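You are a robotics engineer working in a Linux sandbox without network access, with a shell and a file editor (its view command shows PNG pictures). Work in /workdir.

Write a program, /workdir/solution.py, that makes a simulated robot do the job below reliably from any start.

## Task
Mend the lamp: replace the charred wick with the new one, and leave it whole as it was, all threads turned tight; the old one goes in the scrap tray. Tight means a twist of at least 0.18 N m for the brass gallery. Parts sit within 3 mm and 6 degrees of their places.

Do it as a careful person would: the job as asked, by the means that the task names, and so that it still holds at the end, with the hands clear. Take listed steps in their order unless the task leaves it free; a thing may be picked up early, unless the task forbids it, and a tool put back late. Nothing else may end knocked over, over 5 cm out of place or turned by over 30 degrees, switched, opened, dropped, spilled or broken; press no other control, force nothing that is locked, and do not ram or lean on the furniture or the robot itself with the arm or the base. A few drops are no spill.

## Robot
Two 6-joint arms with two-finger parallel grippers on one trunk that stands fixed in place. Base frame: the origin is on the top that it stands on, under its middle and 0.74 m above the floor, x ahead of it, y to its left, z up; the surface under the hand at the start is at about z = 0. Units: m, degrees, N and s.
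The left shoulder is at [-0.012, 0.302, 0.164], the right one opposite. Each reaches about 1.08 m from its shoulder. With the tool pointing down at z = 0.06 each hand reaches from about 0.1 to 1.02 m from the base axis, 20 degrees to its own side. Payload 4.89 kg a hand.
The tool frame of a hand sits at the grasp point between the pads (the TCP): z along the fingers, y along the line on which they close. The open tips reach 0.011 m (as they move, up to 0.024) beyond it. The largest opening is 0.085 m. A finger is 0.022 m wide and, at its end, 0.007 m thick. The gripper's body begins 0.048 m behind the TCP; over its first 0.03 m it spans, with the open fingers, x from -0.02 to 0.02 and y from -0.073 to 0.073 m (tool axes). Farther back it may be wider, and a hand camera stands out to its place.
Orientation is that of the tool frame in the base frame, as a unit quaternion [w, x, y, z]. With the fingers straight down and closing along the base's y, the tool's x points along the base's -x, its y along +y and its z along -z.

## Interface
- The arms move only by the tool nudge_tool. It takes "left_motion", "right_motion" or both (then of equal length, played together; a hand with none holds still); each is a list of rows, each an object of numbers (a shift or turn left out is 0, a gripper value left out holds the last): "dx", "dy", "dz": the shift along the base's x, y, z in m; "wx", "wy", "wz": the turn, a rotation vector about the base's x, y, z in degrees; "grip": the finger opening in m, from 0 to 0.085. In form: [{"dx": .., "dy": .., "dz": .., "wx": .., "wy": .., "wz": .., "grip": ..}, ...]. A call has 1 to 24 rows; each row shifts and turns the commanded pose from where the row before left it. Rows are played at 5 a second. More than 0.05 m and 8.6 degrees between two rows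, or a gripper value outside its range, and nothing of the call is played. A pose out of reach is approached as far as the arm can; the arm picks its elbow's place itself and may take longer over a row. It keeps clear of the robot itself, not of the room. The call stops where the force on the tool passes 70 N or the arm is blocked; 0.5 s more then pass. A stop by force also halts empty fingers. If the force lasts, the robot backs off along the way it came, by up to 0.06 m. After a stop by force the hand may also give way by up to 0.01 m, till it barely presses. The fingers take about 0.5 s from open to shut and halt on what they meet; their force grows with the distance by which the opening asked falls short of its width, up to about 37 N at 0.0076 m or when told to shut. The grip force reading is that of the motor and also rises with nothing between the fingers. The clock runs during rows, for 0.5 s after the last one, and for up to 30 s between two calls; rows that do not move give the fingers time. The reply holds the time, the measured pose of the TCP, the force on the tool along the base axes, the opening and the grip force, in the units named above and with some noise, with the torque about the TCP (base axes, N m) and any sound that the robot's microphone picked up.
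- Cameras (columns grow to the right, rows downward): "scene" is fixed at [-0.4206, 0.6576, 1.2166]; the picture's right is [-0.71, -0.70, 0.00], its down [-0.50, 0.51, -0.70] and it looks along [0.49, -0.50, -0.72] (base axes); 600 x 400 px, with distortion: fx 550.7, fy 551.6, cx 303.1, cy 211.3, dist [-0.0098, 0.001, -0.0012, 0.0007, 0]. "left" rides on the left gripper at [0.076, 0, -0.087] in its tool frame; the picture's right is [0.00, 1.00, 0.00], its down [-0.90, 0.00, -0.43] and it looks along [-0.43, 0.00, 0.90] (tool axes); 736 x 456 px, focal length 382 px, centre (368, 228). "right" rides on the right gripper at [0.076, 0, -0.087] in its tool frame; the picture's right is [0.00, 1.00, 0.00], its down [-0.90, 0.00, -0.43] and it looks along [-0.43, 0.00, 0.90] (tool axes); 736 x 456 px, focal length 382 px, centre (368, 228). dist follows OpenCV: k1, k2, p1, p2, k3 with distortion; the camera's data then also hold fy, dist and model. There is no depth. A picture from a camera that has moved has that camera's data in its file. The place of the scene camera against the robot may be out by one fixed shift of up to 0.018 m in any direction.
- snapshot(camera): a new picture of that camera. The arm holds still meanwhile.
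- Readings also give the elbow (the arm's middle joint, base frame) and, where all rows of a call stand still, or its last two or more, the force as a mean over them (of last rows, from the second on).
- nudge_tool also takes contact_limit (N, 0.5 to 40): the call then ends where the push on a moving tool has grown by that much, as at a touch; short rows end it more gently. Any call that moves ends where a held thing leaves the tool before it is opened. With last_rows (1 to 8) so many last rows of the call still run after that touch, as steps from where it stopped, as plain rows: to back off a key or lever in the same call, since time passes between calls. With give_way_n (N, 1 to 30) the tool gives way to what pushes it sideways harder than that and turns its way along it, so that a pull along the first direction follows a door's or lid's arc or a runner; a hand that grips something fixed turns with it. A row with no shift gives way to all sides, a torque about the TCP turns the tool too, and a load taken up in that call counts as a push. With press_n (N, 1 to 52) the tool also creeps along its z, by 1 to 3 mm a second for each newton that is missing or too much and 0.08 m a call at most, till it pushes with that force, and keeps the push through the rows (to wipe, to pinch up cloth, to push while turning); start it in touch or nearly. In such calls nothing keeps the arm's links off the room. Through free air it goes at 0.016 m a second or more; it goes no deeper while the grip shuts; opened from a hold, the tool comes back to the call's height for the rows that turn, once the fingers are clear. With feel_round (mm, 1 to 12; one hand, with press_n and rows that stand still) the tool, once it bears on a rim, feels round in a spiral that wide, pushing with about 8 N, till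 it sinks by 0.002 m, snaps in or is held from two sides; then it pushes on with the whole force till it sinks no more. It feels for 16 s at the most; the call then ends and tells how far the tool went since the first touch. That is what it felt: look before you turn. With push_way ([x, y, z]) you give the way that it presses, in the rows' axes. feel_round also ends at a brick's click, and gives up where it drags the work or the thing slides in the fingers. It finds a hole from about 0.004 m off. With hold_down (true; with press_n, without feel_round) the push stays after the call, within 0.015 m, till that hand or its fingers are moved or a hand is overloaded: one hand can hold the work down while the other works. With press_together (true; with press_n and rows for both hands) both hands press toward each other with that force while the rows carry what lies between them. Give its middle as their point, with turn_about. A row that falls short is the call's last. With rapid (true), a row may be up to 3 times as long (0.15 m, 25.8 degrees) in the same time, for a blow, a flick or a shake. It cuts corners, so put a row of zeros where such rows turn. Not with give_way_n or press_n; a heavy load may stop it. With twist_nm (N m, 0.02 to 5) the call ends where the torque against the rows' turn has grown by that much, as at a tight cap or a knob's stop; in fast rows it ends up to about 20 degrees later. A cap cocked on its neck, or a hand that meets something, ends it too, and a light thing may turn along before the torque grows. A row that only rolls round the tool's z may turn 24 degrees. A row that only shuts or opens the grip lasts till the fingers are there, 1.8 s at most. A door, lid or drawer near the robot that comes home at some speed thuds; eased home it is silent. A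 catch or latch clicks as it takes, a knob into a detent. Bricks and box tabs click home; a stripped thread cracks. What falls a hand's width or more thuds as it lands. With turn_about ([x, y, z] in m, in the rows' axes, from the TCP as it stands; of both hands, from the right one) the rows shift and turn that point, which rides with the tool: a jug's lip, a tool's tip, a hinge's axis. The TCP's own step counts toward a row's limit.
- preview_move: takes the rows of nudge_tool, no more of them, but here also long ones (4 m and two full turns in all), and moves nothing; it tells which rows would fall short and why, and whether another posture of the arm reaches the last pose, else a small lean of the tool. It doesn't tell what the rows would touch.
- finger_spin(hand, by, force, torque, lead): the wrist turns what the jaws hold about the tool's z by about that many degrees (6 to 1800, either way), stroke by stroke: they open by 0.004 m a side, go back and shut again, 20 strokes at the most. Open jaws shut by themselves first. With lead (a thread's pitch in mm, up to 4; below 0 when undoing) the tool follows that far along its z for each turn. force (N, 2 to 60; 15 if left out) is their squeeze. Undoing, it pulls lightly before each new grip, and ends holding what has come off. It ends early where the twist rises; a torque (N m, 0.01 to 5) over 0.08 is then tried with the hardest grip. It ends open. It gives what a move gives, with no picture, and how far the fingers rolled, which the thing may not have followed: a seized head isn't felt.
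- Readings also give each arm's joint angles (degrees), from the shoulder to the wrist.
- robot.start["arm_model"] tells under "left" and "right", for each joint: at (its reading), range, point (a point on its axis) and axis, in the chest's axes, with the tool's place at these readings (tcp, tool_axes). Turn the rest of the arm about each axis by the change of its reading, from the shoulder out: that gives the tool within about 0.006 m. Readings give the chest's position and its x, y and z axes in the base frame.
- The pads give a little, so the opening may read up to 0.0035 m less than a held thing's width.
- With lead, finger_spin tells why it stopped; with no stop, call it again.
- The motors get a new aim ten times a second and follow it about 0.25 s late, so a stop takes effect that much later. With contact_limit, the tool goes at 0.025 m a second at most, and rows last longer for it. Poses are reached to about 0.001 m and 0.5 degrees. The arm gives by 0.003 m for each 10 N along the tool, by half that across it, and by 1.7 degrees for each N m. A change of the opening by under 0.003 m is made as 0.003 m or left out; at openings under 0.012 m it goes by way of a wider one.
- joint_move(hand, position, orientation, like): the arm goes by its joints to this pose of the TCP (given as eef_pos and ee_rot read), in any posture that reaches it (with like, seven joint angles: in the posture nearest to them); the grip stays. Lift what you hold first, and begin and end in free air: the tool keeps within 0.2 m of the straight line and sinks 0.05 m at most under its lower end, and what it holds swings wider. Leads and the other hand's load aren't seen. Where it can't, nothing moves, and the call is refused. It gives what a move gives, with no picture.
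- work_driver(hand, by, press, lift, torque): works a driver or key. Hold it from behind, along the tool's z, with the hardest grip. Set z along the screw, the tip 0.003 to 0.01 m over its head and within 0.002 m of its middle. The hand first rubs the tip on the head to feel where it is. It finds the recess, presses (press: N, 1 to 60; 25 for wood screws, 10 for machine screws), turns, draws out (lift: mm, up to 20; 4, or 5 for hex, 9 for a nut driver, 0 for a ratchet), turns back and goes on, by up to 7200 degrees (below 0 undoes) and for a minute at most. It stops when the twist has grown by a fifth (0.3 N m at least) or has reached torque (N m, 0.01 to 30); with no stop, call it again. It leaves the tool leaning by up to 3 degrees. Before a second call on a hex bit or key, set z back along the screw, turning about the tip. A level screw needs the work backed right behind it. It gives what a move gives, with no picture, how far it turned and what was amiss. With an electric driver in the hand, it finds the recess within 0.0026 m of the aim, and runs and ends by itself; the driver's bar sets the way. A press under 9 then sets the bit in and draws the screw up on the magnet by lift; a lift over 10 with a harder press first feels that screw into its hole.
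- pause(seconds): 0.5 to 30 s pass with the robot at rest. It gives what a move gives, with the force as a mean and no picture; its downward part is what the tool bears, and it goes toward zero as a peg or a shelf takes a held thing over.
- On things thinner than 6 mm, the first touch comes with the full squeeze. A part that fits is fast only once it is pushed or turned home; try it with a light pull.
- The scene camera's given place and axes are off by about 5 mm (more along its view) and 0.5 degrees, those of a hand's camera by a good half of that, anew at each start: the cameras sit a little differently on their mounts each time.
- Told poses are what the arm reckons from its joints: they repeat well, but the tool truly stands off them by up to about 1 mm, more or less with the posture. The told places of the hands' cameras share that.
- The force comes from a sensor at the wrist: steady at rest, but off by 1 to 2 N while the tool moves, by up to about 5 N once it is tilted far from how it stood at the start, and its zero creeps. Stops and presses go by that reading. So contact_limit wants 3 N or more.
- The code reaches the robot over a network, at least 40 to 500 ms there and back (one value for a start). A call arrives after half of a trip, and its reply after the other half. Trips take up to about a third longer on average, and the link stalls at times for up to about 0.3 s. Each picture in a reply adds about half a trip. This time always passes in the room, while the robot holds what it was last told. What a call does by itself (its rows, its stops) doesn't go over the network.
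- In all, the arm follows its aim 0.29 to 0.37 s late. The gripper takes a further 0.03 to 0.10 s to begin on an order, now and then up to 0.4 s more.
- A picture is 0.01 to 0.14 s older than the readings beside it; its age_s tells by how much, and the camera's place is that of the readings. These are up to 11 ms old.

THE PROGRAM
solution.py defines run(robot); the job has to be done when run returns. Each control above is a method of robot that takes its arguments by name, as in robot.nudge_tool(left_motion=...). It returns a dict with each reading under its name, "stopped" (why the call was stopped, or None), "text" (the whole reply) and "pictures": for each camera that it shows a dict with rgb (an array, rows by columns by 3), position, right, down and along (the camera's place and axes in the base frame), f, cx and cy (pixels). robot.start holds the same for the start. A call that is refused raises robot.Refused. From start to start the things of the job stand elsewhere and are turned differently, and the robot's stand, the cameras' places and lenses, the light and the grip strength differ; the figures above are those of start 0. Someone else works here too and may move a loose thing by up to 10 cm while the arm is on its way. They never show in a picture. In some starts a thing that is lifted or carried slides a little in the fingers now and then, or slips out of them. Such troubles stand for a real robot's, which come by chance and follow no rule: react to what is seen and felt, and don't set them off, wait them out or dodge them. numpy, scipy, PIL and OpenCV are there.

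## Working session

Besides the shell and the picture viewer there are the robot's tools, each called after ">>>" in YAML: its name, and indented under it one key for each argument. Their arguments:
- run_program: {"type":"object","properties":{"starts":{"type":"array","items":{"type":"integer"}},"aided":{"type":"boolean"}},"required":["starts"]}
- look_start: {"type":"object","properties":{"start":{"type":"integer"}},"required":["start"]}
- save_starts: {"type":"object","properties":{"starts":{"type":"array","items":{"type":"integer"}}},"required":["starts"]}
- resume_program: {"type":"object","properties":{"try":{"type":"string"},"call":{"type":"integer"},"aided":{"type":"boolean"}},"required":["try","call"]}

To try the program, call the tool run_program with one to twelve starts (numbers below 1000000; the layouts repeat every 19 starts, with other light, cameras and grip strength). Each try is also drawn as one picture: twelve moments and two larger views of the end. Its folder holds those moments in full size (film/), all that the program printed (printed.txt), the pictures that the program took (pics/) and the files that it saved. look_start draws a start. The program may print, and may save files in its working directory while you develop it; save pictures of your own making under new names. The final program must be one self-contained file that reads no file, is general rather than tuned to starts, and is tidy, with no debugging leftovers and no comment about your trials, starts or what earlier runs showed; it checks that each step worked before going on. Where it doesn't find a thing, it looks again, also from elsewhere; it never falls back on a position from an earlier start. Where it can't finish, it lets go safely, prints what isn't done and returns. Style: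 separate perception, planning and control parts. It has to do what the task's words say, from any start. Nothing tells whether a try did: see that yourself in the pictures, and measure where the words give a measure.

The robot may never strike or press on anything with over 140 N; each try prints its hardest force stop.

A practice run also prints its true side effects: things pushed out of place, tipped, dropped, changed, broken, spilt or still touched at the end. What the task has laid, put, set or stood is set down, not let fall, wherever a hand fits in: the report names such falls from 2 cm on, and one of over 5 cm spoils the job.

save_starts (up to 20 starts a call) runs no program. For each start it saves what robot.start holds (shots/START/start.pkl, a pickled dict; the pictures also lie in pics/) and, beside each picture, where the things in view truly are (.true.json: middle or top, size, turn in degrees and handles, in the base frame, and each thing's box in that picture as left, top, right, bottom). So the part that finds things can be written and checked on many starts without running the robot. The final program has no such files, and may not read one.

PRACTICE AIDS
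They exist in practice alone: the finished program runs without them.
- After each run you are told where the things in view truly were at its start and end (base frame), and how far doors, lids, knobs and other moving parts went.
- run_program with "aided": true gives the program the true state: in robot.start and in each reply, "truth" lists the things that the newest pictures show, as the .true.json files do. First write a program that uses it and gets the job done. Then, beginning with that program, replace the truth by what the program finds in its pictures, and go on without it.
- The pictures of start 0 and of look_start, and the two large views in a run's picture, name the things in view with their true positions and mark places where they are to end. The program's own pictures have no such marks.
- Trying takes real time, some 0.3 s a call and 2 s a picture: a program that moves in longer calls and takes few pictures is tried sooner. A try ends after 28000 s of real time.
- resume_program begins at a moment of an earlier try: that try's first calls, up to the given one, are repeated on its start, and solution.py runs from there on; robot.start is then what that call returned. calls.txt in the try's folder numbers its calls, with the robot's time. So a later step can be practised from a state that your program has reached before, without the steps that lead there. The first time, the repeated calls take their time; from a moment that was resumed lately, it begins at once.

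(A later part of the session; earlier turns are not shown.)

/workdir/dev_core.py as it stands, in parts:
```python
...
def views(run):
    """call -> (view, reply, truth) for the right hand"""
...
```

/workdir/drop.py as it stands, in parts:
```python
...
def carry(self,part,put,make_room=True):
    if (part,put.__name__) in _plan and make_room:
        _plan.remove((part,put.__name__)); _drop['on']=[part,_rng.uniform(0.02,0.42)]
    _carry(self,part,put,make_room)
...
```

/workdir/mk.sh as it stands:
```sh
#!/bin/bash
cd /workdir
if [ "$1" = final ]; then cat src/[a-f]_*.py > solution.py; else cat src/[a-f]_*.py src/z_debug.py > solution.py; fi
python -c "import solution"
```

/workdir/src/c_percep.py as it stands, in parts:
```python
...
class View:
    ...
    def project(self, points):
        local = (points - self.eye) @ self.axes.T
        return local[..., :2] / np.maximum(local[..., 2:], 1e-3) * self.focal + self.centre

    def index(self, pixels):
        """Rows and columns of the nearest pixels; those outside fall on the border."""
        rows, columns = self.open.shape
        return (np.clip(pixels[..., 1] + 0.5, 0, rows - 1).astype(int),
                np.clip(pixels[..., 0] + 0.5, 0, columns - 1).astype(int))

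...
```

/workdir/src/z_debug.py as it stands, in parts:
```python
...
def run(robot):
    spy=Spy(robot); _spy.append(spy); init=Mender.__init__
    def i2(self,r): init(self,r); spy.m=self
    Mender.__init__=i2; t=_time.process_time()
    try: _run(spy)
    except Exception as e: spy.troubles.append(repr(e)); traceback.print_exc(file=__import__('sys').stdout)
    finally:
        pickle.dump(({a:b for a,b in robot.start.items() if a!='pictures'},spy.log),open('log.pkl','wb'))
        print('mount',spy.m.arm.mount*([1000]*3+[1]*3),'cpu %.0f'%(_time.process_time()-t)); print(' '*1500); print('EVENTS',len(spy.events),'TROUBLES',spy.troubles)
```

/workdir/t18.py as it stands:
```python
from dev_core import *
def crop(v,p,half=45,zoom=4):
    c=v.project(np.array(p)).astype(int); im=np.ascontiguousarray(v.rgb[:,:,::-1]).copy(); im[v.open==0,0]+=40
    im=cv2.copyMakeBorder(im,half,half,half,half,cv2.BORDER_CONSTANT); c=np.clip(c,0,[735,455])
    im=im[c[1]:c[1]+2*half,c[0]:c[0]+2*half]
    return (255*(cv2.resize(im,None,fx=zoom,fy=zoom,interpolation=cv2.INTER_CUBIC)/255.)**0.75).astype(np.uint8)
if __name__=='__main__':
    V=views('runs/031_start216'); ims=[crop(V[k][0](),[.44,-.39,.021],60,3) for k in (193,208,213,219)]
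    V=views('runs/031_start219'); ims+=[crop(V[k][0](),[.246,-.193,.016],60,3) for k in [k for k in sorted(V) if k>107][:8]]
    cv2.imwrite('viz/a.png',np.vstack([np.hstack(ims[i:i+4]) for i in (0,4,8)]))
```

>>> run_program:
  starts: [210,211,212,213,215,217]
  aided: true

```text
start 210: the program ran to its end; ended at 858 s after 458 calls; force stops 0; side effects: none; picture: runs/032_start210/film.png
truly, at the start (base frame, m): new wick middle [0.269, 0.145, 0.018], turned 140.0 degrees; glass chimney middle [0.15, 0.0, 0.178], turned -90.0 degrees; green shade middle [0.15, 0.0, 0.159], turned -90.0 degrees; scrap tray top [0.264, -0.187, 0.004], turned -120.0 degrees; leaflet middle [0.444, 0.34, 0.133], turned -96.0 degrees
truly, at the end (base frame, m): new wick middle [0.149, 0.0, 0.103], turned -74.0 degrees; glass chimney middle [0.149, 0.0, 0.178], turned -89.0 degrees; green shade middle [0.15, 0.0, 0.159], turned -89.0 degrees; charred wick middle [0.264, -0.185, 0.022], turned 105.0 degrees; scrap tray top [0.264, -0.187, 0.004], turned -120.0 degrees; scrap tray middle [0.264, -0.187, 0.013], turned -120.0 degrees
.  285.5] F [-0.1, -0.7, 0.5] Tz -0.01 op 0.0851 0.0  
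  lamp True [149.25   0.34   0.  ] [0.58, 0.25, 0.2]
  top shade (array([ 0.58,  0.19, -0.11]), '0.1')
>> review
   #451 preview every row is in reach
  chose [ 265. -185.  270.] roll 60 lean 0
   #452 preview every row is in reach
   #453 t=853 n=11 d=[ 115.8  -184.9   -15.1   -36.42] -> [ 265.3 -184.9  269.8] F [-0.6, -0.6, 1.2] Tz 0.0 op 0.0851 0.0  
  tray True Rectangle(middle=array([ 0.27, -0.18,  0.  ]), yaw=60, size=(0.13, 0.1))
  inplace charred wick True [ 264.74 -184.73    3.83] [0. 0. 1.] [0.82, 0.29]
   #456 preview every row is in reach
  chose [ 338.61 -224.88  420.  ] roll 60 lean 0
   #457 preview every row is in reach
   #458 t=858 n=10 d=[ 73.5  -39.9  150.   -11.67] -> [ 338.6 -225.1  420.1] F [-1.2, -0.6, 1.3] Tz 0.0 op 0.0851 0.0  
The lamp is mended, and the charred wick is in the scrap tray.
mount [-0.18  1.36  3.06 -0.06  0.19  0.1 ] cpu 45
                                                                                                                                                                                                                                                                                                                                                                                                                                                                                                                                                                                                                                                                                                                                                                                                                                                                                                                                                                                                                                                                                                                                                                                                                                                                                                                                                                                                                                                                                                                                                            
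EVENTS 9 TROUBLES ['#131 the gallery slipped out of the fingers']

start 211: the program ran to its end; ended at 613 s after 355 calls; force stops 0; side effects: none; picture: runs/032_start211/film.png
truly, at the start (base frame, m): new wick middle [0.224, 0.214, 0.018], turned 58.0 degrees; glass chimney middle [0.15, 0.1, 0.178], turned -90.0 degrees; green shade middle [0.15, 0.1, 0.159], turned -90.0 degrees; scrap tray top [0.278, -0.103, 0.004], turned -94.0 degrees; leaflet middle [0.406, 0.441, 0.133], turned -89.0 degrees; oil lamp font middle [0.15, 0.1, 0.065], turned -90.0 degrees; scrap tray middle [0.278, -0.103, 0.013], turned -94.0 degrees
truly, at the end (base frame, m): new wick middle [0.148, 0.101, 0.103], turned -28.0 degrees; glass chimney middle [0.15, 0.1, 0.178], turned -90.0 degrees; green shade middle [0.149, 0.101, 0.159], turned -90.0 degrees; charred wick middle [0.279, -0.105, 0.022], turned 143.0 degrees; scrap tray top [0.278, -0.102, 0.004], turned -94.0 degrees; scrap tray middle [0.278, -0.102, 0.013], turned -94.0 degrees
6.8   0.07] -> [149.9 100.4 285. ] F [0.4, -0.8, -0.2] Tz 0.02 op 0.0851 0.0  
  lamp True [149.71 100.8    0.  ] [0.65, 0.29, 0.23]
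  top shade (array([ 0.13,  0.16, -0.11]), '0.1')
>> review
   #348 preview every row is in reach
  chose [ 280. -105.  270.] roll 60 lean 0
   #349 preview every row is in reach
   #350 t=609 n=11 d=[ 130.3  -205.4   -15.    -30.83] -> [ 280.  -105.1  270.2] F [0.9, -0.6, -0.3] Tz 0.02 op 0.0851 0.0  
  tray True Rectangle(middle=array([ 0.28, -0.1 ,  0.  ]), yaw=88, size=(0.13, 0.1))
  inplace charred wick True [ 279.74 -105.29    3.9 ] [0. 0. 1.] [0.79, 0.36]
   #353 preview every row is in reach
  chose [ 338.41 -224.98  420.  ] roll 60 lean 0
   #354 preview every row is in reach
   #355 t=613 n=12 d=[  58.4  -119.9   150.    -22.92] -> [ 337.9 -225.4  420. ] F [0.5, -0.4, 0.1] Tz 0.0 op 0.0851 0.1  
The lamp is mended, and the charred wick is in the scrap tray.
mount [ 1.75  1.91  1.25 -0.02 -0.02 -0.01] cpu 32
                                                                                                                                                                                                                                                                                                                                                                                                                                                                                                                                                                                                                                                                                                                                                                                                                                                                                                                                                                                                                                                                                                                                                                                                                                                                                                                                                                                                                                                                                                                                                            
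EVENTS 0 TROUBLES ['stuck new wick']

start 212: the program ran to its end; ended at 616 s after 364 calls; force stops 0; side effects: none; picture: runs/032_start212/film.png
truly, at the start (base frame, m): new wick middle [0.203, 0.273, 0.018], turned 72.0 degrees; glass chimney middle [0.15, 0.1, 0.178], turned -90.0 degrees; green shade middle [0.15, 0.1, 0.159], turned -90.0 degrees; scrap tray top [0.09, -0.191, 0.004], turned -80.0 degrees; leaflet middle [0.411, 0.447, 0.133], turned -93.0 degrees; oil lamp font middle [0.15, 0.1, 0.065], turned -90.0 degrees
truly, at the end (base frame, m): new wick middle [0.15, 0.099, 0.103], turned -163.0 degrees; glass chimney middle [0.15, 0.099, 0.178], turned -90.0 degrees; green shade middle [0.15, 0.1, 0.159], turned -91.0 degrees; charred wick middle [0.084, -0.16, 0.022], turned 56.0 degrees; scrap tray top [0.09, -0.191, 0.004], turned -80.0 degrees
[ 0.9  -1.3  16.9  -0.01] -> [150.1  99.2 285.1] F [0.9, 0.2, 0.4] Tz 0.0 op 0.0852 0.1  
  lamp True [149.66  99.44   0.  ] [0.6, 0.22, 0.2]
  top shade (array([ 0.2 ,  0.52, -0.05]), '0.1')
>> review
   #357 preview every row is in reach
  chose [  90. -190.  270.] roll 60 lean 0
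   #358 preview every row is in reach
   #359 t=612 n=12 d=[ -60.   -289.3   -15.    -18.18] -> [  89.8 -190.4  270.1] F [1.3, 0.5, 0.8] Tz 0.02 op 0.0852 0.2  
  tray True Rectangle(middle=array([ 0.09, -0.19,  0.  ]), yaw=100, size=(0.13, 0.1))
  inplace charred wick True [  84.81 -159.48    3.84] [0. 0. 1.] [0.85]
   #362 preview every row is in reach
  chose [ 338.61 -224.88  420.  ] roll 60 lean 0
   #363 preview every row is in reach
   #364 t=616 n=15 d=[248.6  -34.8  150.   -35.52] -> [ 338.6 -225.   420.3] F [0.4, -0.1, 1.0] Tz -0.01 op 0.0852 0.1  
The lamp is mended, and the charred wick is in the scrap tray.
mount [ 3.71  3.01  0.95 -0.27  0.09  0.05] cpu 32
                                                                                                                                                                                                                                                                                                                                                                                                                                                                                                                                                                                                                                                                                                                                                                                                                                                                                                                                                                                                                                                                                                                                                                                                                                                                                                                                                                                                                                                                                                                                                            
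EVENTS 0 TROUBLES ['stuck new wick']

start 213: the program ran to its end; ended at 611 s after 356 calls; force stops 0; side effects: none; picture: runs/032_start213/film.png
truly, at the start (base frame, m): new wick middle [0.171, 0.035, 0.018], turned 132.0 degrees; glass chimney middle [0.15, -0.1, 0.178], turned -90.0 degrees; green shade middle [0.15, -0.1, 0.159], turned -90.0 degrees; scrap tray top [0.255, -0.281, 0.004], turned -89.0 degrees; leaflet middle [0.469, 0.125, 0.133], turned -98.0 degrees
truly, at the end (base frame, m): new wick middle [0.149, -0.1, 0.103], turned -28.0 degrees; glass chimney middle [0.15, -0.101, 0.178], turned -90.0 degrees; green shade middle [0.15, -0.101, 0.159], turned -90.0 degrees; charred wick middle [0.255, -0.256, 0.022], turned -109.0 degrees; scrap tray top [0.255, -0.281, 0.004], turned -89.0 degrees; scrap tray middle [0.255, -0.281, 0.013], turned -89.0 degrees; oil lamp font middle [0.149, -0.101, 0.065], turned -90.0 degrees
=[ 0.1  -0.3  17.    0.04] -> [ 149.3 -100.7  285.4] F [0.0, -0.2, -0.4] Tz 0.03 op 0.0852 0.1  
  lamp True [ 149.77 -100.81    0.  ] [0.63, 0.33, 0.31]
  top shade (array([-0.01,  0.05, -0.06]), '0.2')
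>> review
   #349 preview every row is in reach
  chose [ 255. -285.  270.] roll 60 lean 0
   #350 preview every row is in reach
   #351 t=607 n=12 d=[ 105.3  -184.2   -15.1   -50.15] -> [ 255.5 -284.9  270.2] F [-0.2, -0.2, 0.4] Tz 0.02 op 0.0852 0.1  
  tray True Rectangle(middle=array([ 0.26, -0.28,  0.  ]), yaw=92, size=(0.13, 0.1))
  inplace charred wick True [ 255.72 -256.07    3.86] [0. 0. 1.] [0.85, 0.25]
   #354 preview every row is in reach
  chose [ 338.51 -224.98  420.  ] roll 60 lean 0
   #355 preview every row is in reach
   #356 t=611 n=11 d=[ 83.4  60.  150.   11.5] -> [ 338.4 -224.8  419.8] F [-0.3, -0.3, -0.3] Tz 0.01 op 0.0852 0.1  
The lamp is mended, and the charred wick is in the scrap tray.
mount [ 1.03 -2.55  7.31 -0.23  0.18  0.09] cpu 35
                                                                                                                                                                                                                                                                                                                                                                                                                                                                                                                                                                                                                                                                                                                                                                                                                                                                                                                                                                                                                                                                                                                                                                                                                                                                                                                                                                                                                                                                                                                                                            
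EVENTS 1 TROUBLES []

start 215: the program ran to its end; ended at 602 s after 376 calls; force stops 0; side effects: none; picture: runs/032_start215/film.png
truly, at the start (base frame, m): new wick middle [0.153, 0.235, 0.018], turned 46.0 degrees; glass chimney middle [0.15, 0.1, 0.178], turned -90.0 degrees; green shade middle [0.15, 0.1, 0.159], turned -90.0 degrees; brass gallery middle [0.15, 0.1, 0.107], turned -90.0 degrees; leaflet middle [0.439, 0.424, 0.133], turned -93.0 degrees; oil lamp font middle [0.15, 0.1, 0.065], turned -90.0 degrees
truly, at the end (base frame, m): new wick middle [0.149, 0.1, 0.103], turned -114.0 degrees; glass chimney middle [0.15, 0.099, 0.178], turned -90.0 degrees; green shade middle [0.15, 0.099, 0.159], turned -91.0 degrees; brass gallery middle [0.149, 0.099, 0.107], turned -57.0 degrees; charred wick middle [0.132, -0.188, 0.022], turned -81.0 degrees; scrap tray top [0.144, -0.212, 0.004], turned -62.0 degrees
-0.2  16.9   0.06] -> [149.5  98.7 285. ] F [0.6, -0.4, -0.3] Tz 0.0 op 0.0851 0.0  
  lamp True [149.61  99.12   0.  ] [0.56, 0.22, 0.22]
  top shade (array([ 0.04, -0.  ,  0.05]), '0.0')
>> review
   #369 preview every row is in reach
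  chose [ 145. -215.  270.] roll 60 lean 0
   #370 preview every row is in reach
   #371 t=598 n=13 d=[  -4.3  -314.    -15.    -35.19] -> [ 145.  -215.4  270. ] F [1.4, -0.2, 0.8] Tz 0.02 op 0.0851 0.1  
  tray True Rectangle(middle=array([ 0.15, -0.21,  0.  ]), yaw=120, size=(0.13, 0.1))
  inplace charred wick True [ 133.22 -188.9     3.96] [0. 0. 1.] [0.5, 0.3]
   #374 preview every row is in reach
  chose [ 338.51 -225.08  420.  ] roll 60 lean 0
   #375 preview every row is in reach
   #376 t=602 n=13 d=[193.5  -10.   150.   -18.58] -> [ 338.7 -225.   420.2] F [0.4, 0.2, 0.4] Tz 0.01 op 0.0851 0.1  
The lamp is mended, and the charred wick is in the scrap tray.
mount [ 4.63 -0.23  0.18 -0.24  0.06  0.03] cpu 33
                                                                                                                                                                                                                                                                                                                                                                                                                                                                                                                                                                                                                                                                                                                                                                                                                                                                                                                                                                                                                                                                                                                                                                                                                                                                                                                                                                                                                                                                                                                                                            
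EVENTS 1 TROUBLES ['stuck new wick']

start 217: the program ran to its end; ended at 690 s after 394 calls; force stops 0; side effects: none; picture: runs/032_start217/film.png
truly, at the start (base frame, m): new wick middle [0.011, 0.145, 0.018], turned -67.0 degrees; glass chimney middle [0.15, 0.1, 0.178], turned -90.0 degrees; green shade middle [0.15, 0.1, 0.159], turned -90.0 degrees; scrap tray top [0.347, -0.128, 0.004], turned -124.0 degrees; leaflet middle [0.425, 0.288, 0.133], turned -74.0 degrees; scrap tray middle [0.347, -0.128, 0.013], turned -124.0 degrees
truly, at the end (base frame, m): glass chimney middle [0.149, 0.099, 0.178], turned -90.0 degrees; green shade middle [0.149, 0.099, 0.159], turned -90.0 degrees; charred wick middle [0.346, -0.13, 0.022], turned -81.0 degrees; scrap tray top [0.347, -0.128, 0.004], turned -124.0 degrees; scrap tray middle [0.347, -0.128, 0.013], turned -124.0 degrees
.08] -> [148.5  98.3 285.4] F [0.3, -0.1, -1.2] Tz 0.0 op 0.0853 0.0  
  lamp True [149.01  98.93   0.  ] [0.66, 0.31, 0.3]
  top shade (array([0.1 , 0.17, 0.07]), '0.0')
>> review
   #387 preview every row is in reach
  chose [ 345. -130.  270.] roll 60 lean 0
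   #388 preview every row is in reach
   #389 t=685 n=13 d=[ 196.3  -228.5   -15.1   -39.33] -> [ 344.9 -129.8  270.1] F [0.4, -0.4, -0.4] Tz 0.03 op 0.0853 0.1  
  tray True Rectangle(middle=array([ 0.35, -0.13,  0.  ]), yaw=56, size=(0.13, 0.1))
  inplace charred wick True [ 345.79 -130.16    3.82] [0. 0. 1.] [0.8, 0.27]
   #392 preview every row is in reach
  chose [ 338.51 -224.88  420.  ] roll 60 lean 0
   #393 preview every row is in reach
   #394 t=690 n=11 d=[ -6.5  -94.9  150.   -14.41] -> [ 338.7 -224.9  420.2] F [0.1, 0.1, -0.8] Tz 0.01 op 0.0853 0.0  
The lamp is mended, and the charred wick is in the scrap tray.
mount [-0.03  0.68  0.18  0.07  0.12  0.08] cpu 36
                                                                                                                                                                                                                                                                                                                                                                                                                                                                                                                                                                                                                                                                                                                                                                                                                                                                                                                                                                                                                                                                                                                                                                                                                                                                                                                                                                                                                                                                                                                                                            
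EVENTS 0 TROUBLES ['stuck thimble', 'stuck thimble']
```

```bash
cd /workdir; sed -i "s/' '\*1500/' '*2700/" src/z_debug.py; sed -i "s/if (part,put.__name__) in _plan and make_room:/name=[n for n in ('park','fit','scrap') if getattr(self,n)==put][0]\n    if (part,name) in _plan and make_room:/; s/_plan.remove((part,put.__name__))/_plan.remove((part,name))/" drop.py; awk '/ #12[89] /{p=1} p' runs/032_start210/printed.txt | grep -v preview | head -8 | cut -c1-200;  grep '^EVENT ' runs/032_start210/printed.txt runs/032_start21[35]/printed.txt -h | cut -c1-200; ./mk.sh; echo 'DROPS=[GALLERY,THIMBLE,NEW_WICK,OLD_WICK]' >> solution.py; cat drop.py >> solution.py; python -c "import solution"
```

```text
   #128 t=280 n=24 d=[ 271.   -369.8    15.1  -169.45] -> [ 420.7 -369.3  200.4] F [-0.8, 0.1, -0.3] Tz 0.01 op 0.0536 28.2  
   #129 t=284 n=16 d=[ -65.4 -201.1  -65.1  -85.2] -> [ 355.6 -570.2  135.6] F [-0.6, -0.4, 0.3] Tz 0.01 op 0.0536 28.7  
  held [-0.26 -0.35 37.46] [0.01 0.04] q 0.89
EVENT #131 t=286 SLIDE brass gallery [ 0.08  0.4  15.1 ] -> [19.17 -0.23 39.47] tilt 0 at [ 0.35 -0.57  0.06]
   #131 t=286 n=5 d=[ -0.4    0.8  -79.2   -0.05] -> [ 355.  -569.6   60.3] F [0.2, 0.1, 3.4] Tz -0.01 op 0.0437 0.1 stopped in row 5 (right hand): the held thing left the tool; the commanded pose is 
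TROUBLE the gallery slipped out of the fingers
Setback: the gallery slipped out of the fingers.
>> back_off
EVENT #131 t=286 SLIDE brass gallery [ 0.08  0.4  15.1 ] -> [19.17 -0.23 39.47] tilt 0 at [ 0.35 -0.57  0.06]
EVENT #284 t=570 MOVE perforated thimble [0.205, 0.254, 0.015] -> [0.17, 0.307, 0.012] tilt 106 yaw -149.0->-146.0 tcp [0.2  0.25 0.1 ]
EVENT #314 t=615 SLIDE perforated thimble [-11.48   0.07  23.21] -> [-11.1   -0.71  22.87] tilt 54 at [0.2  0.24 0.14]
EVENT #316 t=618 SLIDE perforated thimble [-11.1   -0.71  22.87] -> [-11.2   -0.23  23.12] tilt 65 at [0.21 0.24 0.06]
EVENT #318 t=623 MOVE perforated thimble [0.205, 0.24, 0.013] -> [0.214, 0.231, 0.012] tilt 106 yaw -123.0->-119.0 tcp [0.21 0.24 0.04]
EVENT #339 t=661 SLIDE perforated thimble [11.1  -0.01 22.8 ] -> [11.11 -0.62 23.82] tilt 59 at [0.2  0.24 0.14]
EVENT #343 t=669 MOVE perforated thimble [0.205, 0.24, 0.013] -> [0.203, 0.241, 0.012] tilt 51 yaw -116.0->-115.0 tcp [0.2  0.24 0.04]
EVENT #361 t=700 SLIDE perforated thimble [ 4.84 -0.07 27.82] -> [ 5.82  0.11 28.25] tilt 3 at [0.2  0.24 0.14]
EVENT #383 t=735 SLIDE perforated thimble [ 0.67  0.45 27.1 ] -> [ 0.92  0.49 31.6 ] tilt 0 at [0.15 0.   0.2 ]
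EVENT #254 t=467 SLIDE brass gallery [-1.72 -0.01 13.29] -> [-1.23  0.92 11.5 ] tilt 0 at [ 0.15 -0.1   0.12]
EVENT #333 t=546 MOVE green shade [0.37, -0.015, 0.044] -> [0.423, 0.006, 0.044] tilt 0 yaw 174.0->174.0 tcp [ 0.37 -0.02  0.15]
```

>>> run_program:
  starts: [210,211,212,213,215,217]
  aided: true

```text
start 210: the program ran to its end; ended at 1070 s after 577 calls; force stops 0; side effects: none; picture: runs/033_start210/film.png
truly, at the start (base frame, m): new wick middle [0.269, 0.145, 0.018], turned 140.0 degrees; glass chimney middle [0.15, 0.0, 0.178], turned -90.0 degrees; green shade middle [0.15, 0.0, 0.159], turned -90.0 degrees; scrap tray top [0.264, -0.187, 0.004], turned -120.0 degrees; leaflet middle [0.444, 0.34, 0.133], turned -96.0 degrees
truly, at the end (base frame, m): new wick middle [0.15, 0.0, 0.103], turned -136.0 degrees; glass chimney middle [0.15, -0.001, 0.178], turned -90.0 degrees; green shade middle [0.149, -0.001, 0.159], turned -87.0 degrees; charred wick middle [0.264, -0.184, 0.022], turned 93.0 degrees; scrap tray top [0.263, -0.187, 0.004], turned -119.0 degrees; scrap tray middle [0.263, -0.187, 0.013], turned -119.0 degrees
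                                                                                                                                                                                                                                                                                                                                                                                                                                                                                                                                                                                                                                                                                                                                                                                                                                                                                                                                                                                                                                                                                                                                                                                                                                                                                                                                                                                                                                                                                                                                                                                                                                                                                                                                                                                                                                                                                                                                                                                                                                                                                                                                                                                                                                                                                                                                                                                                                                                                         
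EVENTS 15 TROUBLES ['#128 DROPPED gallery', '#168 DROPPED charred wick', '#213 DROPPED new wick', '#404 DROPPED thimble']

start 211: the program ran to its end; ended at 461 s after 236 calls; force stops 0; side effects: none; picture: runs/033_start211/film.png
truly, at the start (base frame, m): new wick middle [0.224, 0.214, 0.018], turned 58.0 degrees; glass chimney middle [0.15, 0.1, 0.178], turned -90.0 degrees; green shade middle [0.15, 0.1, 0.159], turned -90.0 degrees; scrap tray top [0.278, -0.103, 0.004], turned -94.0 degrees; leaflet middle [0.406, 0.441, 0.133], turned -89.0 degrees; oil lamp font middle [0.15, 0.1, 0.065], turned -90.0 degrees; scrap tray middle [0.278, -0.103, 0.013], turned -94.0 degrees
truly, at the end (base frame, m): new wick middle [0.224, 0.214, 0.018], turned 58.0 degrees; perforated thimble middle [0.46, -0.09, 0.015], turned 175.0 degrees; glass chimney middle [0.384, 0.075, 0.068], turned -170.0 degrees; green shade middle [0.385, -0.36, 0.044], turned 129.0 degrees; brass gallery middle [0.166, 0.094, 0.113], turned 100.0 degrees; scrap tray top [0.278, -0.103, 0.004], turned -94.0 degrees; scrap tray middle [0.278, -0.103, 0.013], turned -94.0 degrees
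                                                                                                                                                                                                                                                                                                                                                                                                                                                                                                                                                                                                                                                                                                                                                                                                                                                                                                                                                                                                                                                                                                                                                                                                                                                                                                                                                                                                                                                                                                                                                                                                                                                                                                                                                                                                                                                                                                                                                                                                                                                                                                                                                                                                          
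EVENTS 7 TROUBLES ['#125 DROPPED gallery', '#139 the gallery does not come loose', '#154 the gallery does not come loose', '#169 the gallery does not come loose', '#184 the gallery does not come loose', '#199 the gallery does not come loose', '#214 the gallery does not come loose', '#229 the gallery does not come loose', '#229 there were too many setbacks with the gallery']

start 212: the program ran to its end; ended at 624 s after 436 calls; force stops 0; side effects: none; picture: runs/033_start212/film.png
truly, at the start (base frame, m): new wick middle [0.203, 0.273, 0.018], turned 72.0 degrees; glass chimney middle [0.15, 0.1, 0.178], turned -90.0 degrees; green shade middle [0.15, 0.1, 0.159], turned -90.0 degrees; scrap tray top [0.09, -0.191, 0.004], turned -80.0 degrees; leaflet middle [0.411, 0.447, 0.133], turned -93.0 degrees; oil lamp font middle [0.15, 0.1, 0.065], turned -90.0 degrees
truly, at the end (base frame, m): new wick middle [0.235, -0.121, 0.018], turned 102.0 degrees; perforated thimble middle [0.315, 0.228, 0.012], turned 47.0 degrees; glass chimney middle [0.34, -0.241, 0.068], turned 160.0 degrees; green shade middle [0.37, -0.016, 0.044], turned 174.0 degrees; brass gallery middle [0.15, 0.1, 0.107], turned -90.0 degrees; scrap tray top [0.09, -0.191, 0.004], turned -80.0 degrees
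                                                                                                                                                                                                                                                                                                                                                                                                                                                                                                                                                                                                                                                                                                                                                                                                                                                                                                                                                                                                                                                                                                                                                                                                                                                                                                                                                                                                                                                                                                                                                                                                                                                                                                                                                                                                                                                                                                                                                                                                                                                                                                                                                                                                                                           
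EVENTS 2 TROUBLES ['#89 DROPPED thimble', '#159 the hand cannot get there', '#268 the thimble is not to be found', '#353 the thimble is not to be found', '#422 the hand cannot get there', '#425 the hand cannot get there', '#428 the hand cannot get there', '#431 the hand cannot get there', '#431 there were too many setbacks with the thimble']

start 213: the program ran to its end; ended at 657 s after 502 calls; force stops 0; side effects: oil old was dropped, not set down; picture: runs/033_start213/film.png
truly, at the start (base frame, m): new wick middle [0.171, 0.035, 0.018], turned 132.0 degrees; glass chimney middle [0.15, -0.1, 0.178], turned -90.0 degrees; green shade middle [0.15, -0.1, 0.159], turned -90.0 degrees; scrap tray top [0.255, -0.281, 0.004], turned -89.0 degrees; leaflet middle [0.469, 0.125, 0.133], turned -98.0 degrees
truly, at the end (base frame, m): new wick middle [0.162, -0.022, 0.018], turned -95.0 degrees; perforated thimble middle [0.444, -0.255, 0.015], turned 160.0 degrees; glass chimney middle [0.218, 0.194, 0.068], turned -141.0 degrees; green shade middle [0.37, -0.539, 0.044], turned 115.0 degrees; brass gallery middle [0.206, -0.719, 0.021], turned 94.0 degrees; charred wick middle [0.253, -0.251, 0.022], turned 12.0 degrees; scrap tray top [0.255, -0.281, 0.004], turned -89.0 degrees; scrap tray middle [0.255, -0.281, 0.013], turned -89.0 degrees; oil lamp font middle [0.15, -0.1, 0.065], turned -90.0 degrees
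                                                                                                                                                                                                                                                                                                                                                                                                                                                                                                                                                                                                                                                                                                                                                                                                                                                                                                                                                                                                                                                                                                                                                                                                                                                                                                                                                                                                                                                                                                                                                                                                                                                                                                                                                                                                                                                                                                                                                                                                                                                                                                                                               
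EVENTS 4 TROUBLES ['#152 DROPPED charred wick', '#205 DROPPED new wick', "#252 the new wick's place is not certain", "#293 the new wick's place is not certain", "#334 the new wick's place is not certain", "#375 the new wick's place is not certain", "#416 the new wick's place is not certain", "#457 the new wick's place is not certain", "#498 the new wick's place is not certain", '#498 there were too many setbacks with the new wick']

start 215: the program ran to its end; ended at 193 s after 109 calls; force stops 0; side effects: oil thimble is still touched; picture: runs/033_start215/film.png
truly, at the start (base frame, m): new wick middle [0.153, 0.235, 0.018], turned 46.0 degrees; glass chimney middle [0.15, 0.1, 0.178], turned -90.0 degrees; green shade middle [0.15, 0.1, 0.159], turned -90.0 degrees; brass gallery middle [0.15, 0.1, 0.107], turned -90.0 degrees; leaflet middle [0.439, 0.424, 0.133], turned -93.0 degrees; oil lamp font middle [0.15, 0.1, 0.065], turned -90.0 degrees
truly, at the end (base frame, m): new wick middle [0.153, 0.235, 0.018], turned 46.0 degrees; perforated thimble middle [0.34, -0.221, 0.387], turned 55.0 degrees; glass chimney middle [0.385, -0.239, 0.068], turned 159.0 degrees; green shade middle [0.37, -0.015, 0.044], turned 174.0 degrees; brass gallery middle [0.15, 0.1, 0.107], turned -90.0 degrees; scrap tray top [0.144, -0.212, 0.004], turned -62.0 degrees
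                                                                                                                                                                                                                                                                                                                                                                                                                                                                                                                                                                                                                                                                                                                                                                                                                                                                                                                                                                                                                                                                                                                                                                                                                                                                                                                                                                                                                                                                                                                                                                                                                                                                                                                                                                                                                                                                                                                                                                                                                                                                                                                                                                                                                   
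EVENTS 2 TROUBLES ['#89 DROPPED thimble', '#105 the hand cannot get there', '#105 the hand cannot get there', '#105 the hand cannot get there', '#105 the hand cannot get there', '#105 the hand cannot get there', '#105 the hand cannot get there', '#105 the hand cannot get there', '#105 there were too many setbacks with the thimble', '#105 the hand cannot get there']

start 217: the program ran to its end; ended at 931 s after 548 calls; force stops 0; side effects: none; picture: runs/033_start217/film.png
truly, at the start (base frame, m): new wick middle [0.011, 0.145, 0.018], turned -67.0 degrees; glass chimney middle [0.15, 0.1, 0.178], turned -90.0 degrees; green shade middle [0.15, 0.1, 0.159], turned -90.0 degrees; scrap tray top [0.347, -0.128, 0.004], turned -124.0 degrees; leaflet middle [0.425, 0.288, 0.133], turned -74.0 degrees; scrap tray middle [0.347, -0.128, 0.013], turned -124.0 degrees
truly, at the end (base frame, m): glass chimney middle [0.149, 0.1, 0.178], turned -90.0 degrees; green shade middle [0.15, 0.1, 0.159], turned -90.0 degrees; charred wick middle [0.346, -0.129, 0.016], turned 45.0 degrees; scrap tray top [0.347, -0.128, 0.004], turned -124.0 degrees; scrap tray middle [0.347, -0.128, 0.013], turned -124.0 degrees
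                                                                                                                                                                                                                                                                                                                                                                                                                                                                                                                                                                                                                                                                                                                                                                                                                                                                                                                                                                                                                                                                                                                                                                                                                                                                                                                                                                                                                                                                                                                                                                                                                                                                                                                                                                                                                                                                                                                                                                                                                                                                                                                                                                                                                                                                                                                                                                                                                                                       
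EVENTS 11 TROUBLES ['#159 DROPPED charred wick', '#204 DROPPED new wick', 'stuck new wick', '#277 DROPPED gallery', '#384 DROPPED thimble']
```

```bash
cd /workdir; show(){ sed -n "/>> DROP $2/,\$p" runs/$1/printed.txt | grep -v '^   #' | grep -v '^ *$' | grep -v '^EVENTS\|^Setback\|^>> \(back_off\|search\|take\)' | cut -c1-170 | uniq -c | sed 's/^ *1 //' | head -$3; }; echo == 211; show 033_start211 gallery 14; echo == 212; show 033_start212 thimble 24; echo == 213; show 033_start213 charred 36; echo == 215; show 033_start215 thimble 14; declare -f show > show.sh
```

```text
== 211
>> DROP gallery at [150.68 100.39 161.39]
TROUBLE DROPPED gallery
>> locate gallery
  top gallery (array([-0.35, -0.68,  5.78]), '0.2')
  chose [150.73 100.35 182.  ] roll 60 lean 0
  lamp True [150.82  99.7    0.  ] [0.7, 0.26, 0.23]
  top gallery (array([-0.07,  0.12,  5.56]), '0.2')
>> unscrew 
EVENT #139 t=270 MOVE charred wick [0.15, 0.1, 0.103] -> [0.152, 0.103, 0.103] tilt 0 yaw -90.0->-73.0 tcp [0.15 0.1  0.12]
EVENT #139 t=270 MOVE oil lamp font [0.15, 0.099, 0.065] -> [0.151, 0.103, 0.065] tilt 0 yaw -90.0->-73.0 tcp [0.15 0.1  0.12]
TROUBLE the gallery does not come loose
  chose [150.82  99.7  182.  ] roll 60 lean 0
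  lamp True [152.45 103.07   0.  ] [0.69, 0.24, 0.22]
  top gallery (array([-0.04,  0.12,  5.74]), '0.2')
== 212
>> DROP thimble at [161.63  83.91 206.6 ]
TROUBLE DROPPED thimble
EVENT #90 t=167 MOVE perforated thimble [0.297, 0.143, 0.013] -> [0.315, 0.228, 0.012] tilt 106 yaw 168.0->47.0 tcp [ 0.21 -0.    0.21]
>> locate thimble
  found thimble False False
  chose [206.4  -0.5 200. ] roll 127 lean 0
  found thimble False False
  chose [206.4  -0.5 200. ] roll -113 lean 0
  found thimble False False
  chose [206.4  -0.5 200. ] roll 7 lean 0
  found thimble False False
  chose [  90. -190.  200.] roll 133 lean 0
  found thimble False False
  chose [  90. -190.  200.] roll -107 lean 0
  found thimble False False
  chose [  90. -190.  200.] roll 13 lean 0
  found thimble False False
  chose [200. -50. 320.] roll 41 lean 0
  found thimble False False
  chose [100. 150. 320.] roll 18 lean 0
  found thimble False False
  chose [300. 200. 320.] roll 33 lean 0
  found thimble False False
  chose [480.   0. 320.] roll 58 lean 0
== 213
>> DROP charred wick at [ 247.5  -242.18  270.  ]
TROUBLE DROPPED charred wick
>> locate charred wick
  found charred wick True (array([ 253.4 , -267.89,    3.99]), array([0., 0., 1.]))
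  chose [ 253.4  -267.89   45.99] roll -50 lean 0
  inplace charred wick True [ 253.42 -267.28    3.94] [0. 0. 1.] [0.86, 0.11]
  inplace charred wick True [ 253.73 -267.26    3.73] [0. 0. 1.] [0.87, 0.3, 0.27]
>> scrap charred wick
  chose [ 255. -285.  270.] roll 60 lean 0
  held [-0.49  0.26 42.87] [0.04 0.06] q 0.79
  tray True Rectangle(middle=array([ 0.26, -0.28,  0.  ]), yaw=92, size=(0.13, 0.1))
  chose [ 254.25 -250.48   46.87] roll 80 lean 0
  held [-0.75  0.28 43.39] [ 0.05 -0.04] q 0.83
  inplace charred wick True [ 254.27 -250.72    3.89] [0. 0. 1.] [0.87, 0.29, 0.24]
  chose [169.92  37.97  42.  ] roll -150 lean 0
  inplace new wick True [171.39  35.62  -0.01] [0. 0. 1.] [0.89, 0.26, 0.13]
  inplace new wick True [171.27  35.63  -0.11] [0. 0. 1.] [0.95, 0.31, 0.24]
>> fit new wick
  chose [150.37 -99.85 199.  ] roll 60 lean 0
EVENT #205 t=364 MOVE new wick [0.171, 0.036, 0.138] -> [0.154, -0.015, 0.022] tilt 29 yaw 132.0->-98.0 tcp [ 0.16 -0.05  0.21]
>> DROP new wick at [163.58 -21.95 207.04]
TROUBLE DROPPED new wick
EVENT #206 t=365 MOVE new wick [0.154, -0.015, 0.022] -> [0.158, -0.018, 0.021] tilt 17 yaw -98.0->-96.0 tcp [ 0.16 -0.05  0.21]
>> locate new wick
EVENT #207 t=366 MOVE new wick [0.158, -0.018, 0.021] -> [0.162, -0.022, 0.018] tilt 0 yaw -96.0->-95.0 tcp [ 0.16 -0.05  0.21]
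  found new wick False False
  chose [159.9 -47.6 200. ] roll 125 lean 0
  found new wick True (array([162.93, -22.02,   0.  ]), array([0., 0., 1.]))
  chose [164.66 -15.54  43.55] roll 15 lean 24
  inplace new wick True [162.34 -22.46   0.02] [0. 0. 1.] [0.85, 0.21, 0.14]
  inplace new wick False [162.34 -22.46   0.02] [0. 0. 1.] [0.36, 0.32, 0.26]
>> locate new wick
  found new wick True (array([162.5 , -22.46,   0.03]), array([-0., -0.,  1.]))
  chose [164.24 -15.98  43.58] roll 15 lean 24
  inplace new wick True [162.49 -22.36   0.05] [-0.  0.  1.] [0.83, 0.25, 0.23]
  inplace new wick False [162.49 -22.36   0.05] [-0.  0.  1.] [0.41, 0.35, 0.22]
== 215
>> DROP thimble at [251.38  40.7  206.32]
TROUBLE DROPPED thimble
>> locate thimble
  found thimble True (array([323.22,  57.58,  30.19]), array([ 0.,  0., -1.]))
  chose [319.72  63.66  47.09] roll 64 lean 20
  inplace thimble True [323.22  58.34  30.21] [ 0.  0. -1.] [0.6, 0.23, 0.1]
  inplace thimble True [323.67  58.36  30.27] [ 0.  0. -1.] [0.78, 0.29, 0.21]
>> park thimble
TROUBLE the hand cannot get there
>> park thimble
TROUBLE the hand cannot get there
>> park thimble
TROUBLE the hand cannot get there
>> park thimble
```

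```bash
cd /workdir; awk '/ #12[0-9] /{p=1} p' runs/033_start211/printed.txt | grep -v preview | head -32 | cut -c1-210; echo; sed -n "/>> DROP/,\$p" runs/033_start212/printed.txt | grep 'found thimble True\|TROUBLE \|>> park\|>> take' | head -12 | cut -c1-150;  awk '/ #10[3-9] /{p=1} p' runs/033_start215/printed.txt | head -8 | cut -c1-200
cat > t21.py <<'EOF'
from t18 import *
ims=[]
V=views('runs/033_start213'); ks=[k for k in sorted(V) if k>206][:4]; ims+=[crop(V[k][0](),[0.162,-0.022,0.018],60,3) for k in ks]; print(ks)
V=views('runs/033_start212'); p=np.array([0.315, 0.228, 0.012]); ks=[k for k in sorted(V) if k>90 and (lambda v:v.open[v.index(v.project(p))])(V[k][0]())][:4]; ims+=[crop(V[k][0](),p,45,4) for k in ks]; print(ks)
cv2.imwrite('viz/a.png',np.vstack([np.hstack(ims[i:i+4]) for i in (0,4)]))
EOF
python t21.py
```

```text
   #120 t=232 n=1 d=[0 0 0 0] 0.0671-> [151.1 100.  127.5] F [0.4, -0.4, 0.2] Tz 0.01 op 0.0676 0.0  
   #121 t=236 n=17 d=[   0.      0.      0.   -299.99] -> [151.4 100.3 125.2] F [0.4, -0.1, -0.1] Tz 0.03 op 0.0676 0.1  
   #122 t=238 n=2 d=[-0.1   0.    1.8  -0.03] -> [150.5 100.4 126.8] F [0.2, -0.5, -0.6] Tz 0.02 op 0.0676 0.2  
   #123 t=239 n=1 d=[0 0 0 0] 0.044-> [150.2 100.1 126.9] F [-1.3, -1.9, 0.1] Tz 0.01 op 0.0536 30.3  
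   #124 t=244 n=20 d=[  0.     0.     0.   299.87] {'press_n': 5.0}-> [151.  100.1 128.1] F [-1.0, -3.0, 4.6] Tz -0.05 op 0.0536 29.9  
   #125 t=247 n=9 d=[ 0.   0.  42.8  0. ] -> [150.7 100.  169.4] F [0.0, 0.0, -0.9] Tz -0.01 op 0.0839 0.1  
>> DROP gallery at [150.68 100.39 161.39]
TROUBLE DROPPED gallery
Setback: DROPPED gallery.
>> back_off
   #126 t=248 n=1 d=[0 0 0 0] 0.085-> [150.7 100.  169.4] F [0.1, 0.0, -0.6] Tz -0.01 op 0.0839 0.0  
>> take gallery
>> locate gallery
   #127 t=249 n=1 d=[0 0 0 0] 0.085-> [150.7 100.  169.4] F [0.1, 0.1, -0.8] Tz -0.01 op 0.0839 0.1  
  top gallery (array([-0.35, -0.68,  5.78]), '0.2')
   #129 t=251 n=1 d=[0 0 0 0] 0.085-> [150.7 100.  169.4] F [0.0, -0.1, -0.9] Tz -0.01 op 0.0839 0.1  
  chose [150.73 100.35 182.  ] roll 60 lean 0
   #132 t=255 n=17 d=[  0.     0.3   12.6  -89.98] -> [150.7 100.4 182.1] F [0.2, 0.1, 0.2] Tz 0.03 op 0.0839 0.0  
  lamp True [150.82  99.7    0.  ] [0.7, 0.26, 0.23]
  top gallery (array([-0.07,  0.12,  5.56]), '0.2')
>> unscrew 
   #134 t=259 n=12 d=[   0.      0.      0.   -209.97] -> [150.7 100.5 182.5] F [-0.1, -0.2, -0.3] Tz 0.03 op 0.0839 0.0  
   #135 t=260 n=1 d=[0 0 0 0] 0.074-> [150.7 100.5 182.3] F [-0.3, 0.0, -0.3] Tz 0.03 op 0.0741 0.1  
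   #136 t=261 n=2 d=[ 0.1  -0.6   0.   -0.05] -> [150.7 100.5 182.3] F [-0.2, 0.1, -0.3] Tz 0.03 op 0.0741 0.0  
   #137 t=264 n=12 d=[  0.    0.  -55.9   0. ] {'contact_limit': 5.0}-> [150.4 100.  126.6] F [0.0, 0.4, -0.2] Tz 0.01 op 0.0741 0.0  
   #138 t=266 n=1 d=[0 0 0 0] 0.044-> [150.2 100.1 126.8] F [-0.6, 0.0, 0.8] Tz 0.01 op 0.0541 33.0  
EVENT #139 t=270 MOVE charred wick [0.15, 0.1, 0.103] -> [0.152, 0.103, 0.103] tilt 0 yaw -90.0->-73.0 tcp [0.15 0.1  0.12]
EVENT #139 t=270 MOVE oil lamp font [0.15, 0.099, 0.065] -> [0.151, 0.103, 0.065] tilt 0 yaw -90.0->-73.0 tcp [0.15 0.1  0.12]
   #139 t=270 n=17 d=[ 0.  0.  0. 40.] {'press_n': 16.5}-> [153.3 100.9 122.2] F [3.9, -1.9, 17.0] Tz -0.71 op 0.0536 33.4  
TROUBLE the gallery does not come loose
Setback: the gallery does not come loose.
>> back_off

TROUBLE DROPPED thimble
>> take thimble
  found thimble True (array([319.15, 225.6 ,  30.2 ]), array([ 0.,  0., -1.]))
TROUBLE the hand cannot get there
>> take new wick
>> park new wick
>> take thimble
TROUBLE the thimble is not to be found
>> take thimble
TROUBLE the thimble is not to be found
>> take thimble
  found thimble True (array([319.19, 225.96,  30.2 ]), array([ 0.,  0., -1.]))
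   #103 t=175 n=1 d=[0 0 0 0] 0.0-> [320.3  64.6  47.5] F [0.7, -1.1, 1.7] Tz 0.0 op 0.008 24.5  
   #104 t=177 n=6 d=[-5.1  8.9 28.2  0. ] -> [315.3  73.5  75.2] F [0.6, -1.1, 1.1] Tz -0.03 op 0.008 24.9  
   #105 t=178 n=5 d=[-15.4   26.7   84.5   -0.02] -> [300.2 100.3 160. ] F [-0.1, -1.7, 1.2] Tz 0.02 op 0.008 24.8  
>> park thimble
TROUBLE the hand cannot get there
Setback: the hand cannot get there.
>> back_off
>> park thimble
[208, 212, 217, 219]
[92, 105, 122, 126]
```

View /workdir/viz/a.png

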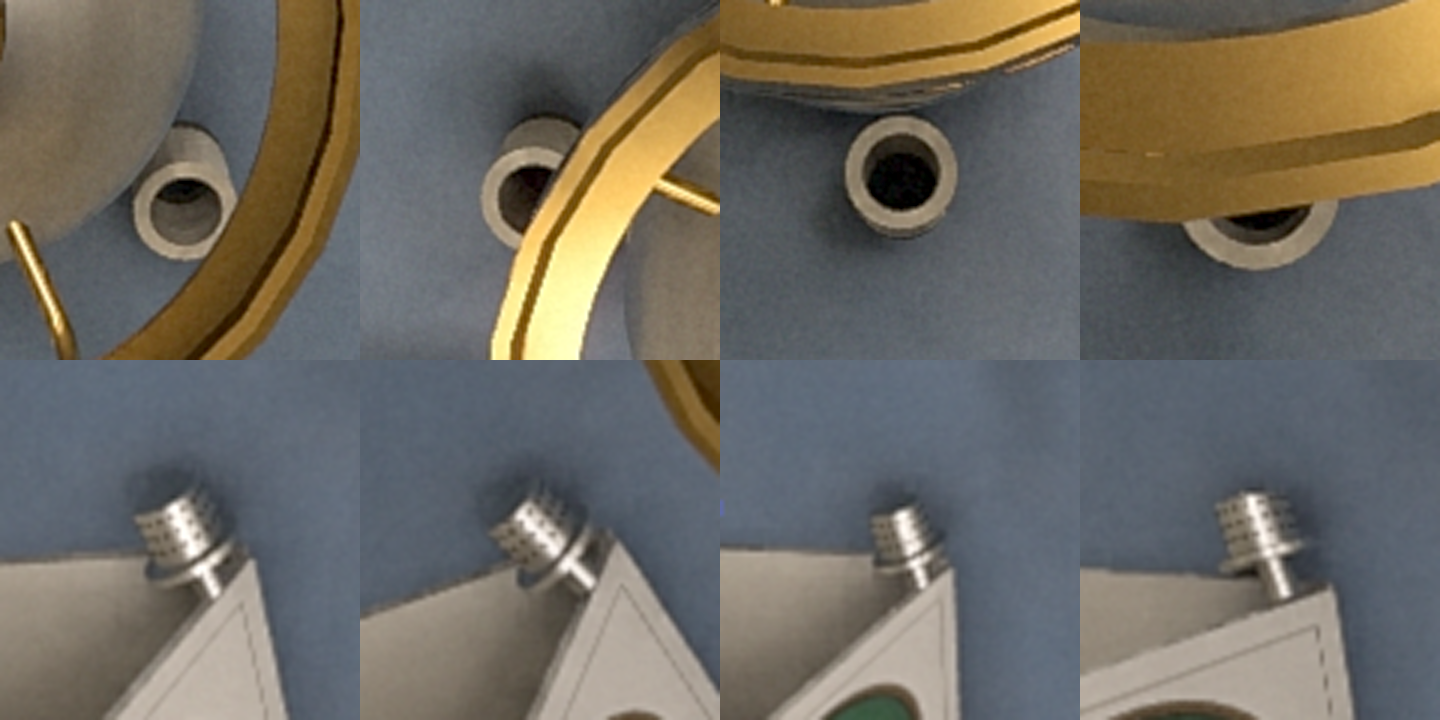

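```bash
cd /workdir; grep "press_n" runs/033_start211/printed.txt | cut -c1-150; echo; awk '/TROUBLE/{p=1} p' runs/021_start73/printed.txt | grep -v preview | head -30 | cut -c1-210 | grep -v "n=1 d"
```

```text
   #108 t=200 n=17 d=[ 0.  0.  0. 40.] {'press_n': 15.6}-> [150.2 100.3 122.6] F [-5.7, -3.8, 15.0] Tz -0.02 op 0.0536 30.8  
   #109 t=204 n=18 d=[  0.     0.     0.   260.18] {'press_n': 5.0}-> [151.  100.1 124.3] F [-1.4, -0.4, 4.9] Tz -0.02 op 0.0536 30.6  
   #114 t=218 n=20 d=[  0.     0.     0.   300.07] {'press_n': 5.0}-> [150.9 100.2 125.7] F [-1.1, -0.5, 4.9] Tz -0.01 op 0.0541 33.6  
   #119 t=231 n=20 d=[  0.     0.     0.   300.01] {'press_n': 5.0}-> [151.1 100.  127.5] F [-1.0, -1.4, 5.5] Tz -0.03 op 0.0531 30.1  
   #124 t=244 n=20 d=[  0.     0.     0.   299.87] {'press_n': 5.0}-> [151.  100.1 128.1] F [-1.0, -3.0, 4.6] Tz -0.05 op 0.0536 29.9  
   #139 t=270 n=17 d=[ 0.  0.  0. 40.] {'press_n': 16.5}-> [153.3 100.9 122.2] F [3.9, -1.9, 17.0] Tz -0.71 op 0.0536 33.4  
   #154 t=300 n=17 d=[ 0.  0.  0. 40.] {'press_n': 15.65}-> [152.7 103.8 122.8] F [-2.9, -2.3, 16.0] Tz -0.61 op 0.0529 29.5  
   #169 t=330 n=17 d=[ 0.  0.  0. 40.] {'press_n': 16.05}-> [156.2 102.1 115.9] F [-2.3, -2.9, 10.2] Tz -0.3 op 0.0536 31.3  
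   #184 t=360 n=17 d=[ 0.  0.  0. 40.] {'press_n': 15.25}-> [158.7 101.  118. ] F [-2.0, -3.4, 12.1] Tz -0.4 op 0.0536 32.8  
   #199 t=389 n=17 d=[ 0.  0.  0. 40.] {'press_n': 15.8}-> [158.4 101.2 122.9] F [-9.3, -1.6, 16.2] Tz -0.4 op 0.0536 31.1  
   #214 t=418 n=17 d=[ 0.  0.  0. 40.] {'press_n': 15.4}-> [162.3  97.1 117. ] F [-3.0, 0.8, 9.8] Tz -0.34 op 0.0541 33.1  
   #229 t=448 n=17 d=[ 0.  0.  0. 40.] {'press_n': 15.2}-> [164.4  95.9 118.6] F [-1.9, -2.0, 11.6] Tz -0.53 op 0.0536 31.5  

TROUBLE the gallery does not come off
Setback: the gallery does not come off.
>> back_off
   #197 t=409 n=13 d=[ 0.3  0.1 60.   0. ] {'contact_limit': 8.0}-> [149.   48.9 192.2] F [1.2, -0.5, -0.5] Tz -0.01 op 0.068 0.0  
>> take gallery
  chose [148.53  48.54 182.  ] roll 60 lean 0 rest [0.42 0.5  0.5 ]
   #200 t=412 n=2 d=[ -0.1   -0.4  -10.     0.05] -> [148.7  48.6 181.1] F [0.9, -0.6, -0.1] Tz 0.0 op 0.0852 0.1  
  lamp True [147.84  48.25  -0.29] [0.7, 0.28]
  top gallery (array([0.22, 0.32, 5.72]), '0.1')
>> unscrew 
   #202 t=416 n=12 d=[   0.      0.      0.   -209.96] -> [148.7  48.8 181. ] F [1.2, -0.7, 0.2] Tz 0.01 op 0.0852 0.2  
   #204 t=419 n=2 d=[-0.7  -0.3  -4.3   0.04] -> [147.5  49.  177.3] F [0.8, -0.7, 0.1] Tz 0.01 op 0.074 0.0  
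   #205 t=422 n=11 d=[  0.   0. -50.   0.] {'contact_limit': 5.0}-> [147.5  48.1 127.1] F [1.2, -0.1, 0.6] Tz 0.01 op 0.074 0.1  
   #207 t=428 n=17 d=[ 0.  0.  0. 40.] {'press_n': 9.9}-> [147.6  48.3 127.4] F [-0.4, -2.8, 10.8] Tz -0.06 op 0.0536 20.0  
   #208 t=433 n=18 d=[  0.    0.    0.  260.1] {'press_n': 5.0}-> [148.2  48.4 127.3] F [0.2, -1.7, 5.9] Tz -0.02 op 0.0536 20.9  
   #209 t=436 n=9 d=[ 0.   0.  44.4  0. ] {'contact_limit': 4.6}-> [148.   47.5 169.3] F [1.1, -0.5, -1.6] Tz 0.01 op 0.0536 20.1  
   #210 t=437 n=3 d=[ 0.  0. 16.  0.] -> [147.9  47.8 185.6] F [0.7, -0.8, -1.8] Tz 0.0 op 0.0536 20.4  
>> fit gallery
  chose [147.84  48.25 187.68] roll 60 lean 0 rest [0.42 0.5  0.5 ]
   #212 t=442 n=17 d=[  0.    -0.1    0.   -90.11] -> [147.9  48.3 185.6] F [0.9, -0.3, -0.5] Tz 0.01 op 0.0536 20.3  
   #213 t=444 n=2 d=[-0.1   0.    2.1  -0.24] -> [148.   48.6 187.6] F [0.4, -0.7, -0.6] Tz 0.01 op 0.0536 20.5  
  held [-0.81  0.09 36.67] [-0.02  0.03] q 0.86
  lamp True [147.68  48.33  -0.14] [0.81, 0.32]
   #215 t=446 n=2 d=[  0.4  -0.7 -13.   -0. ] -> [147.8  47.4 175. ] F [1.2, -0.4, -1.2] Tz 0.01 op 0.0536 20.2  
   #216 t=450 n=18 d=[  0.    0.  -52.3   0. ] {'contact_limit': 3.5}-> [147.8  47.1 127.3] F [0.9, -0.1, -2.5] Tz 0.01 op 0.0536 20.0 stopped in row 18 (right hand): the force on the tool changed by as much as
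  INSERT gallery True 5.6
```

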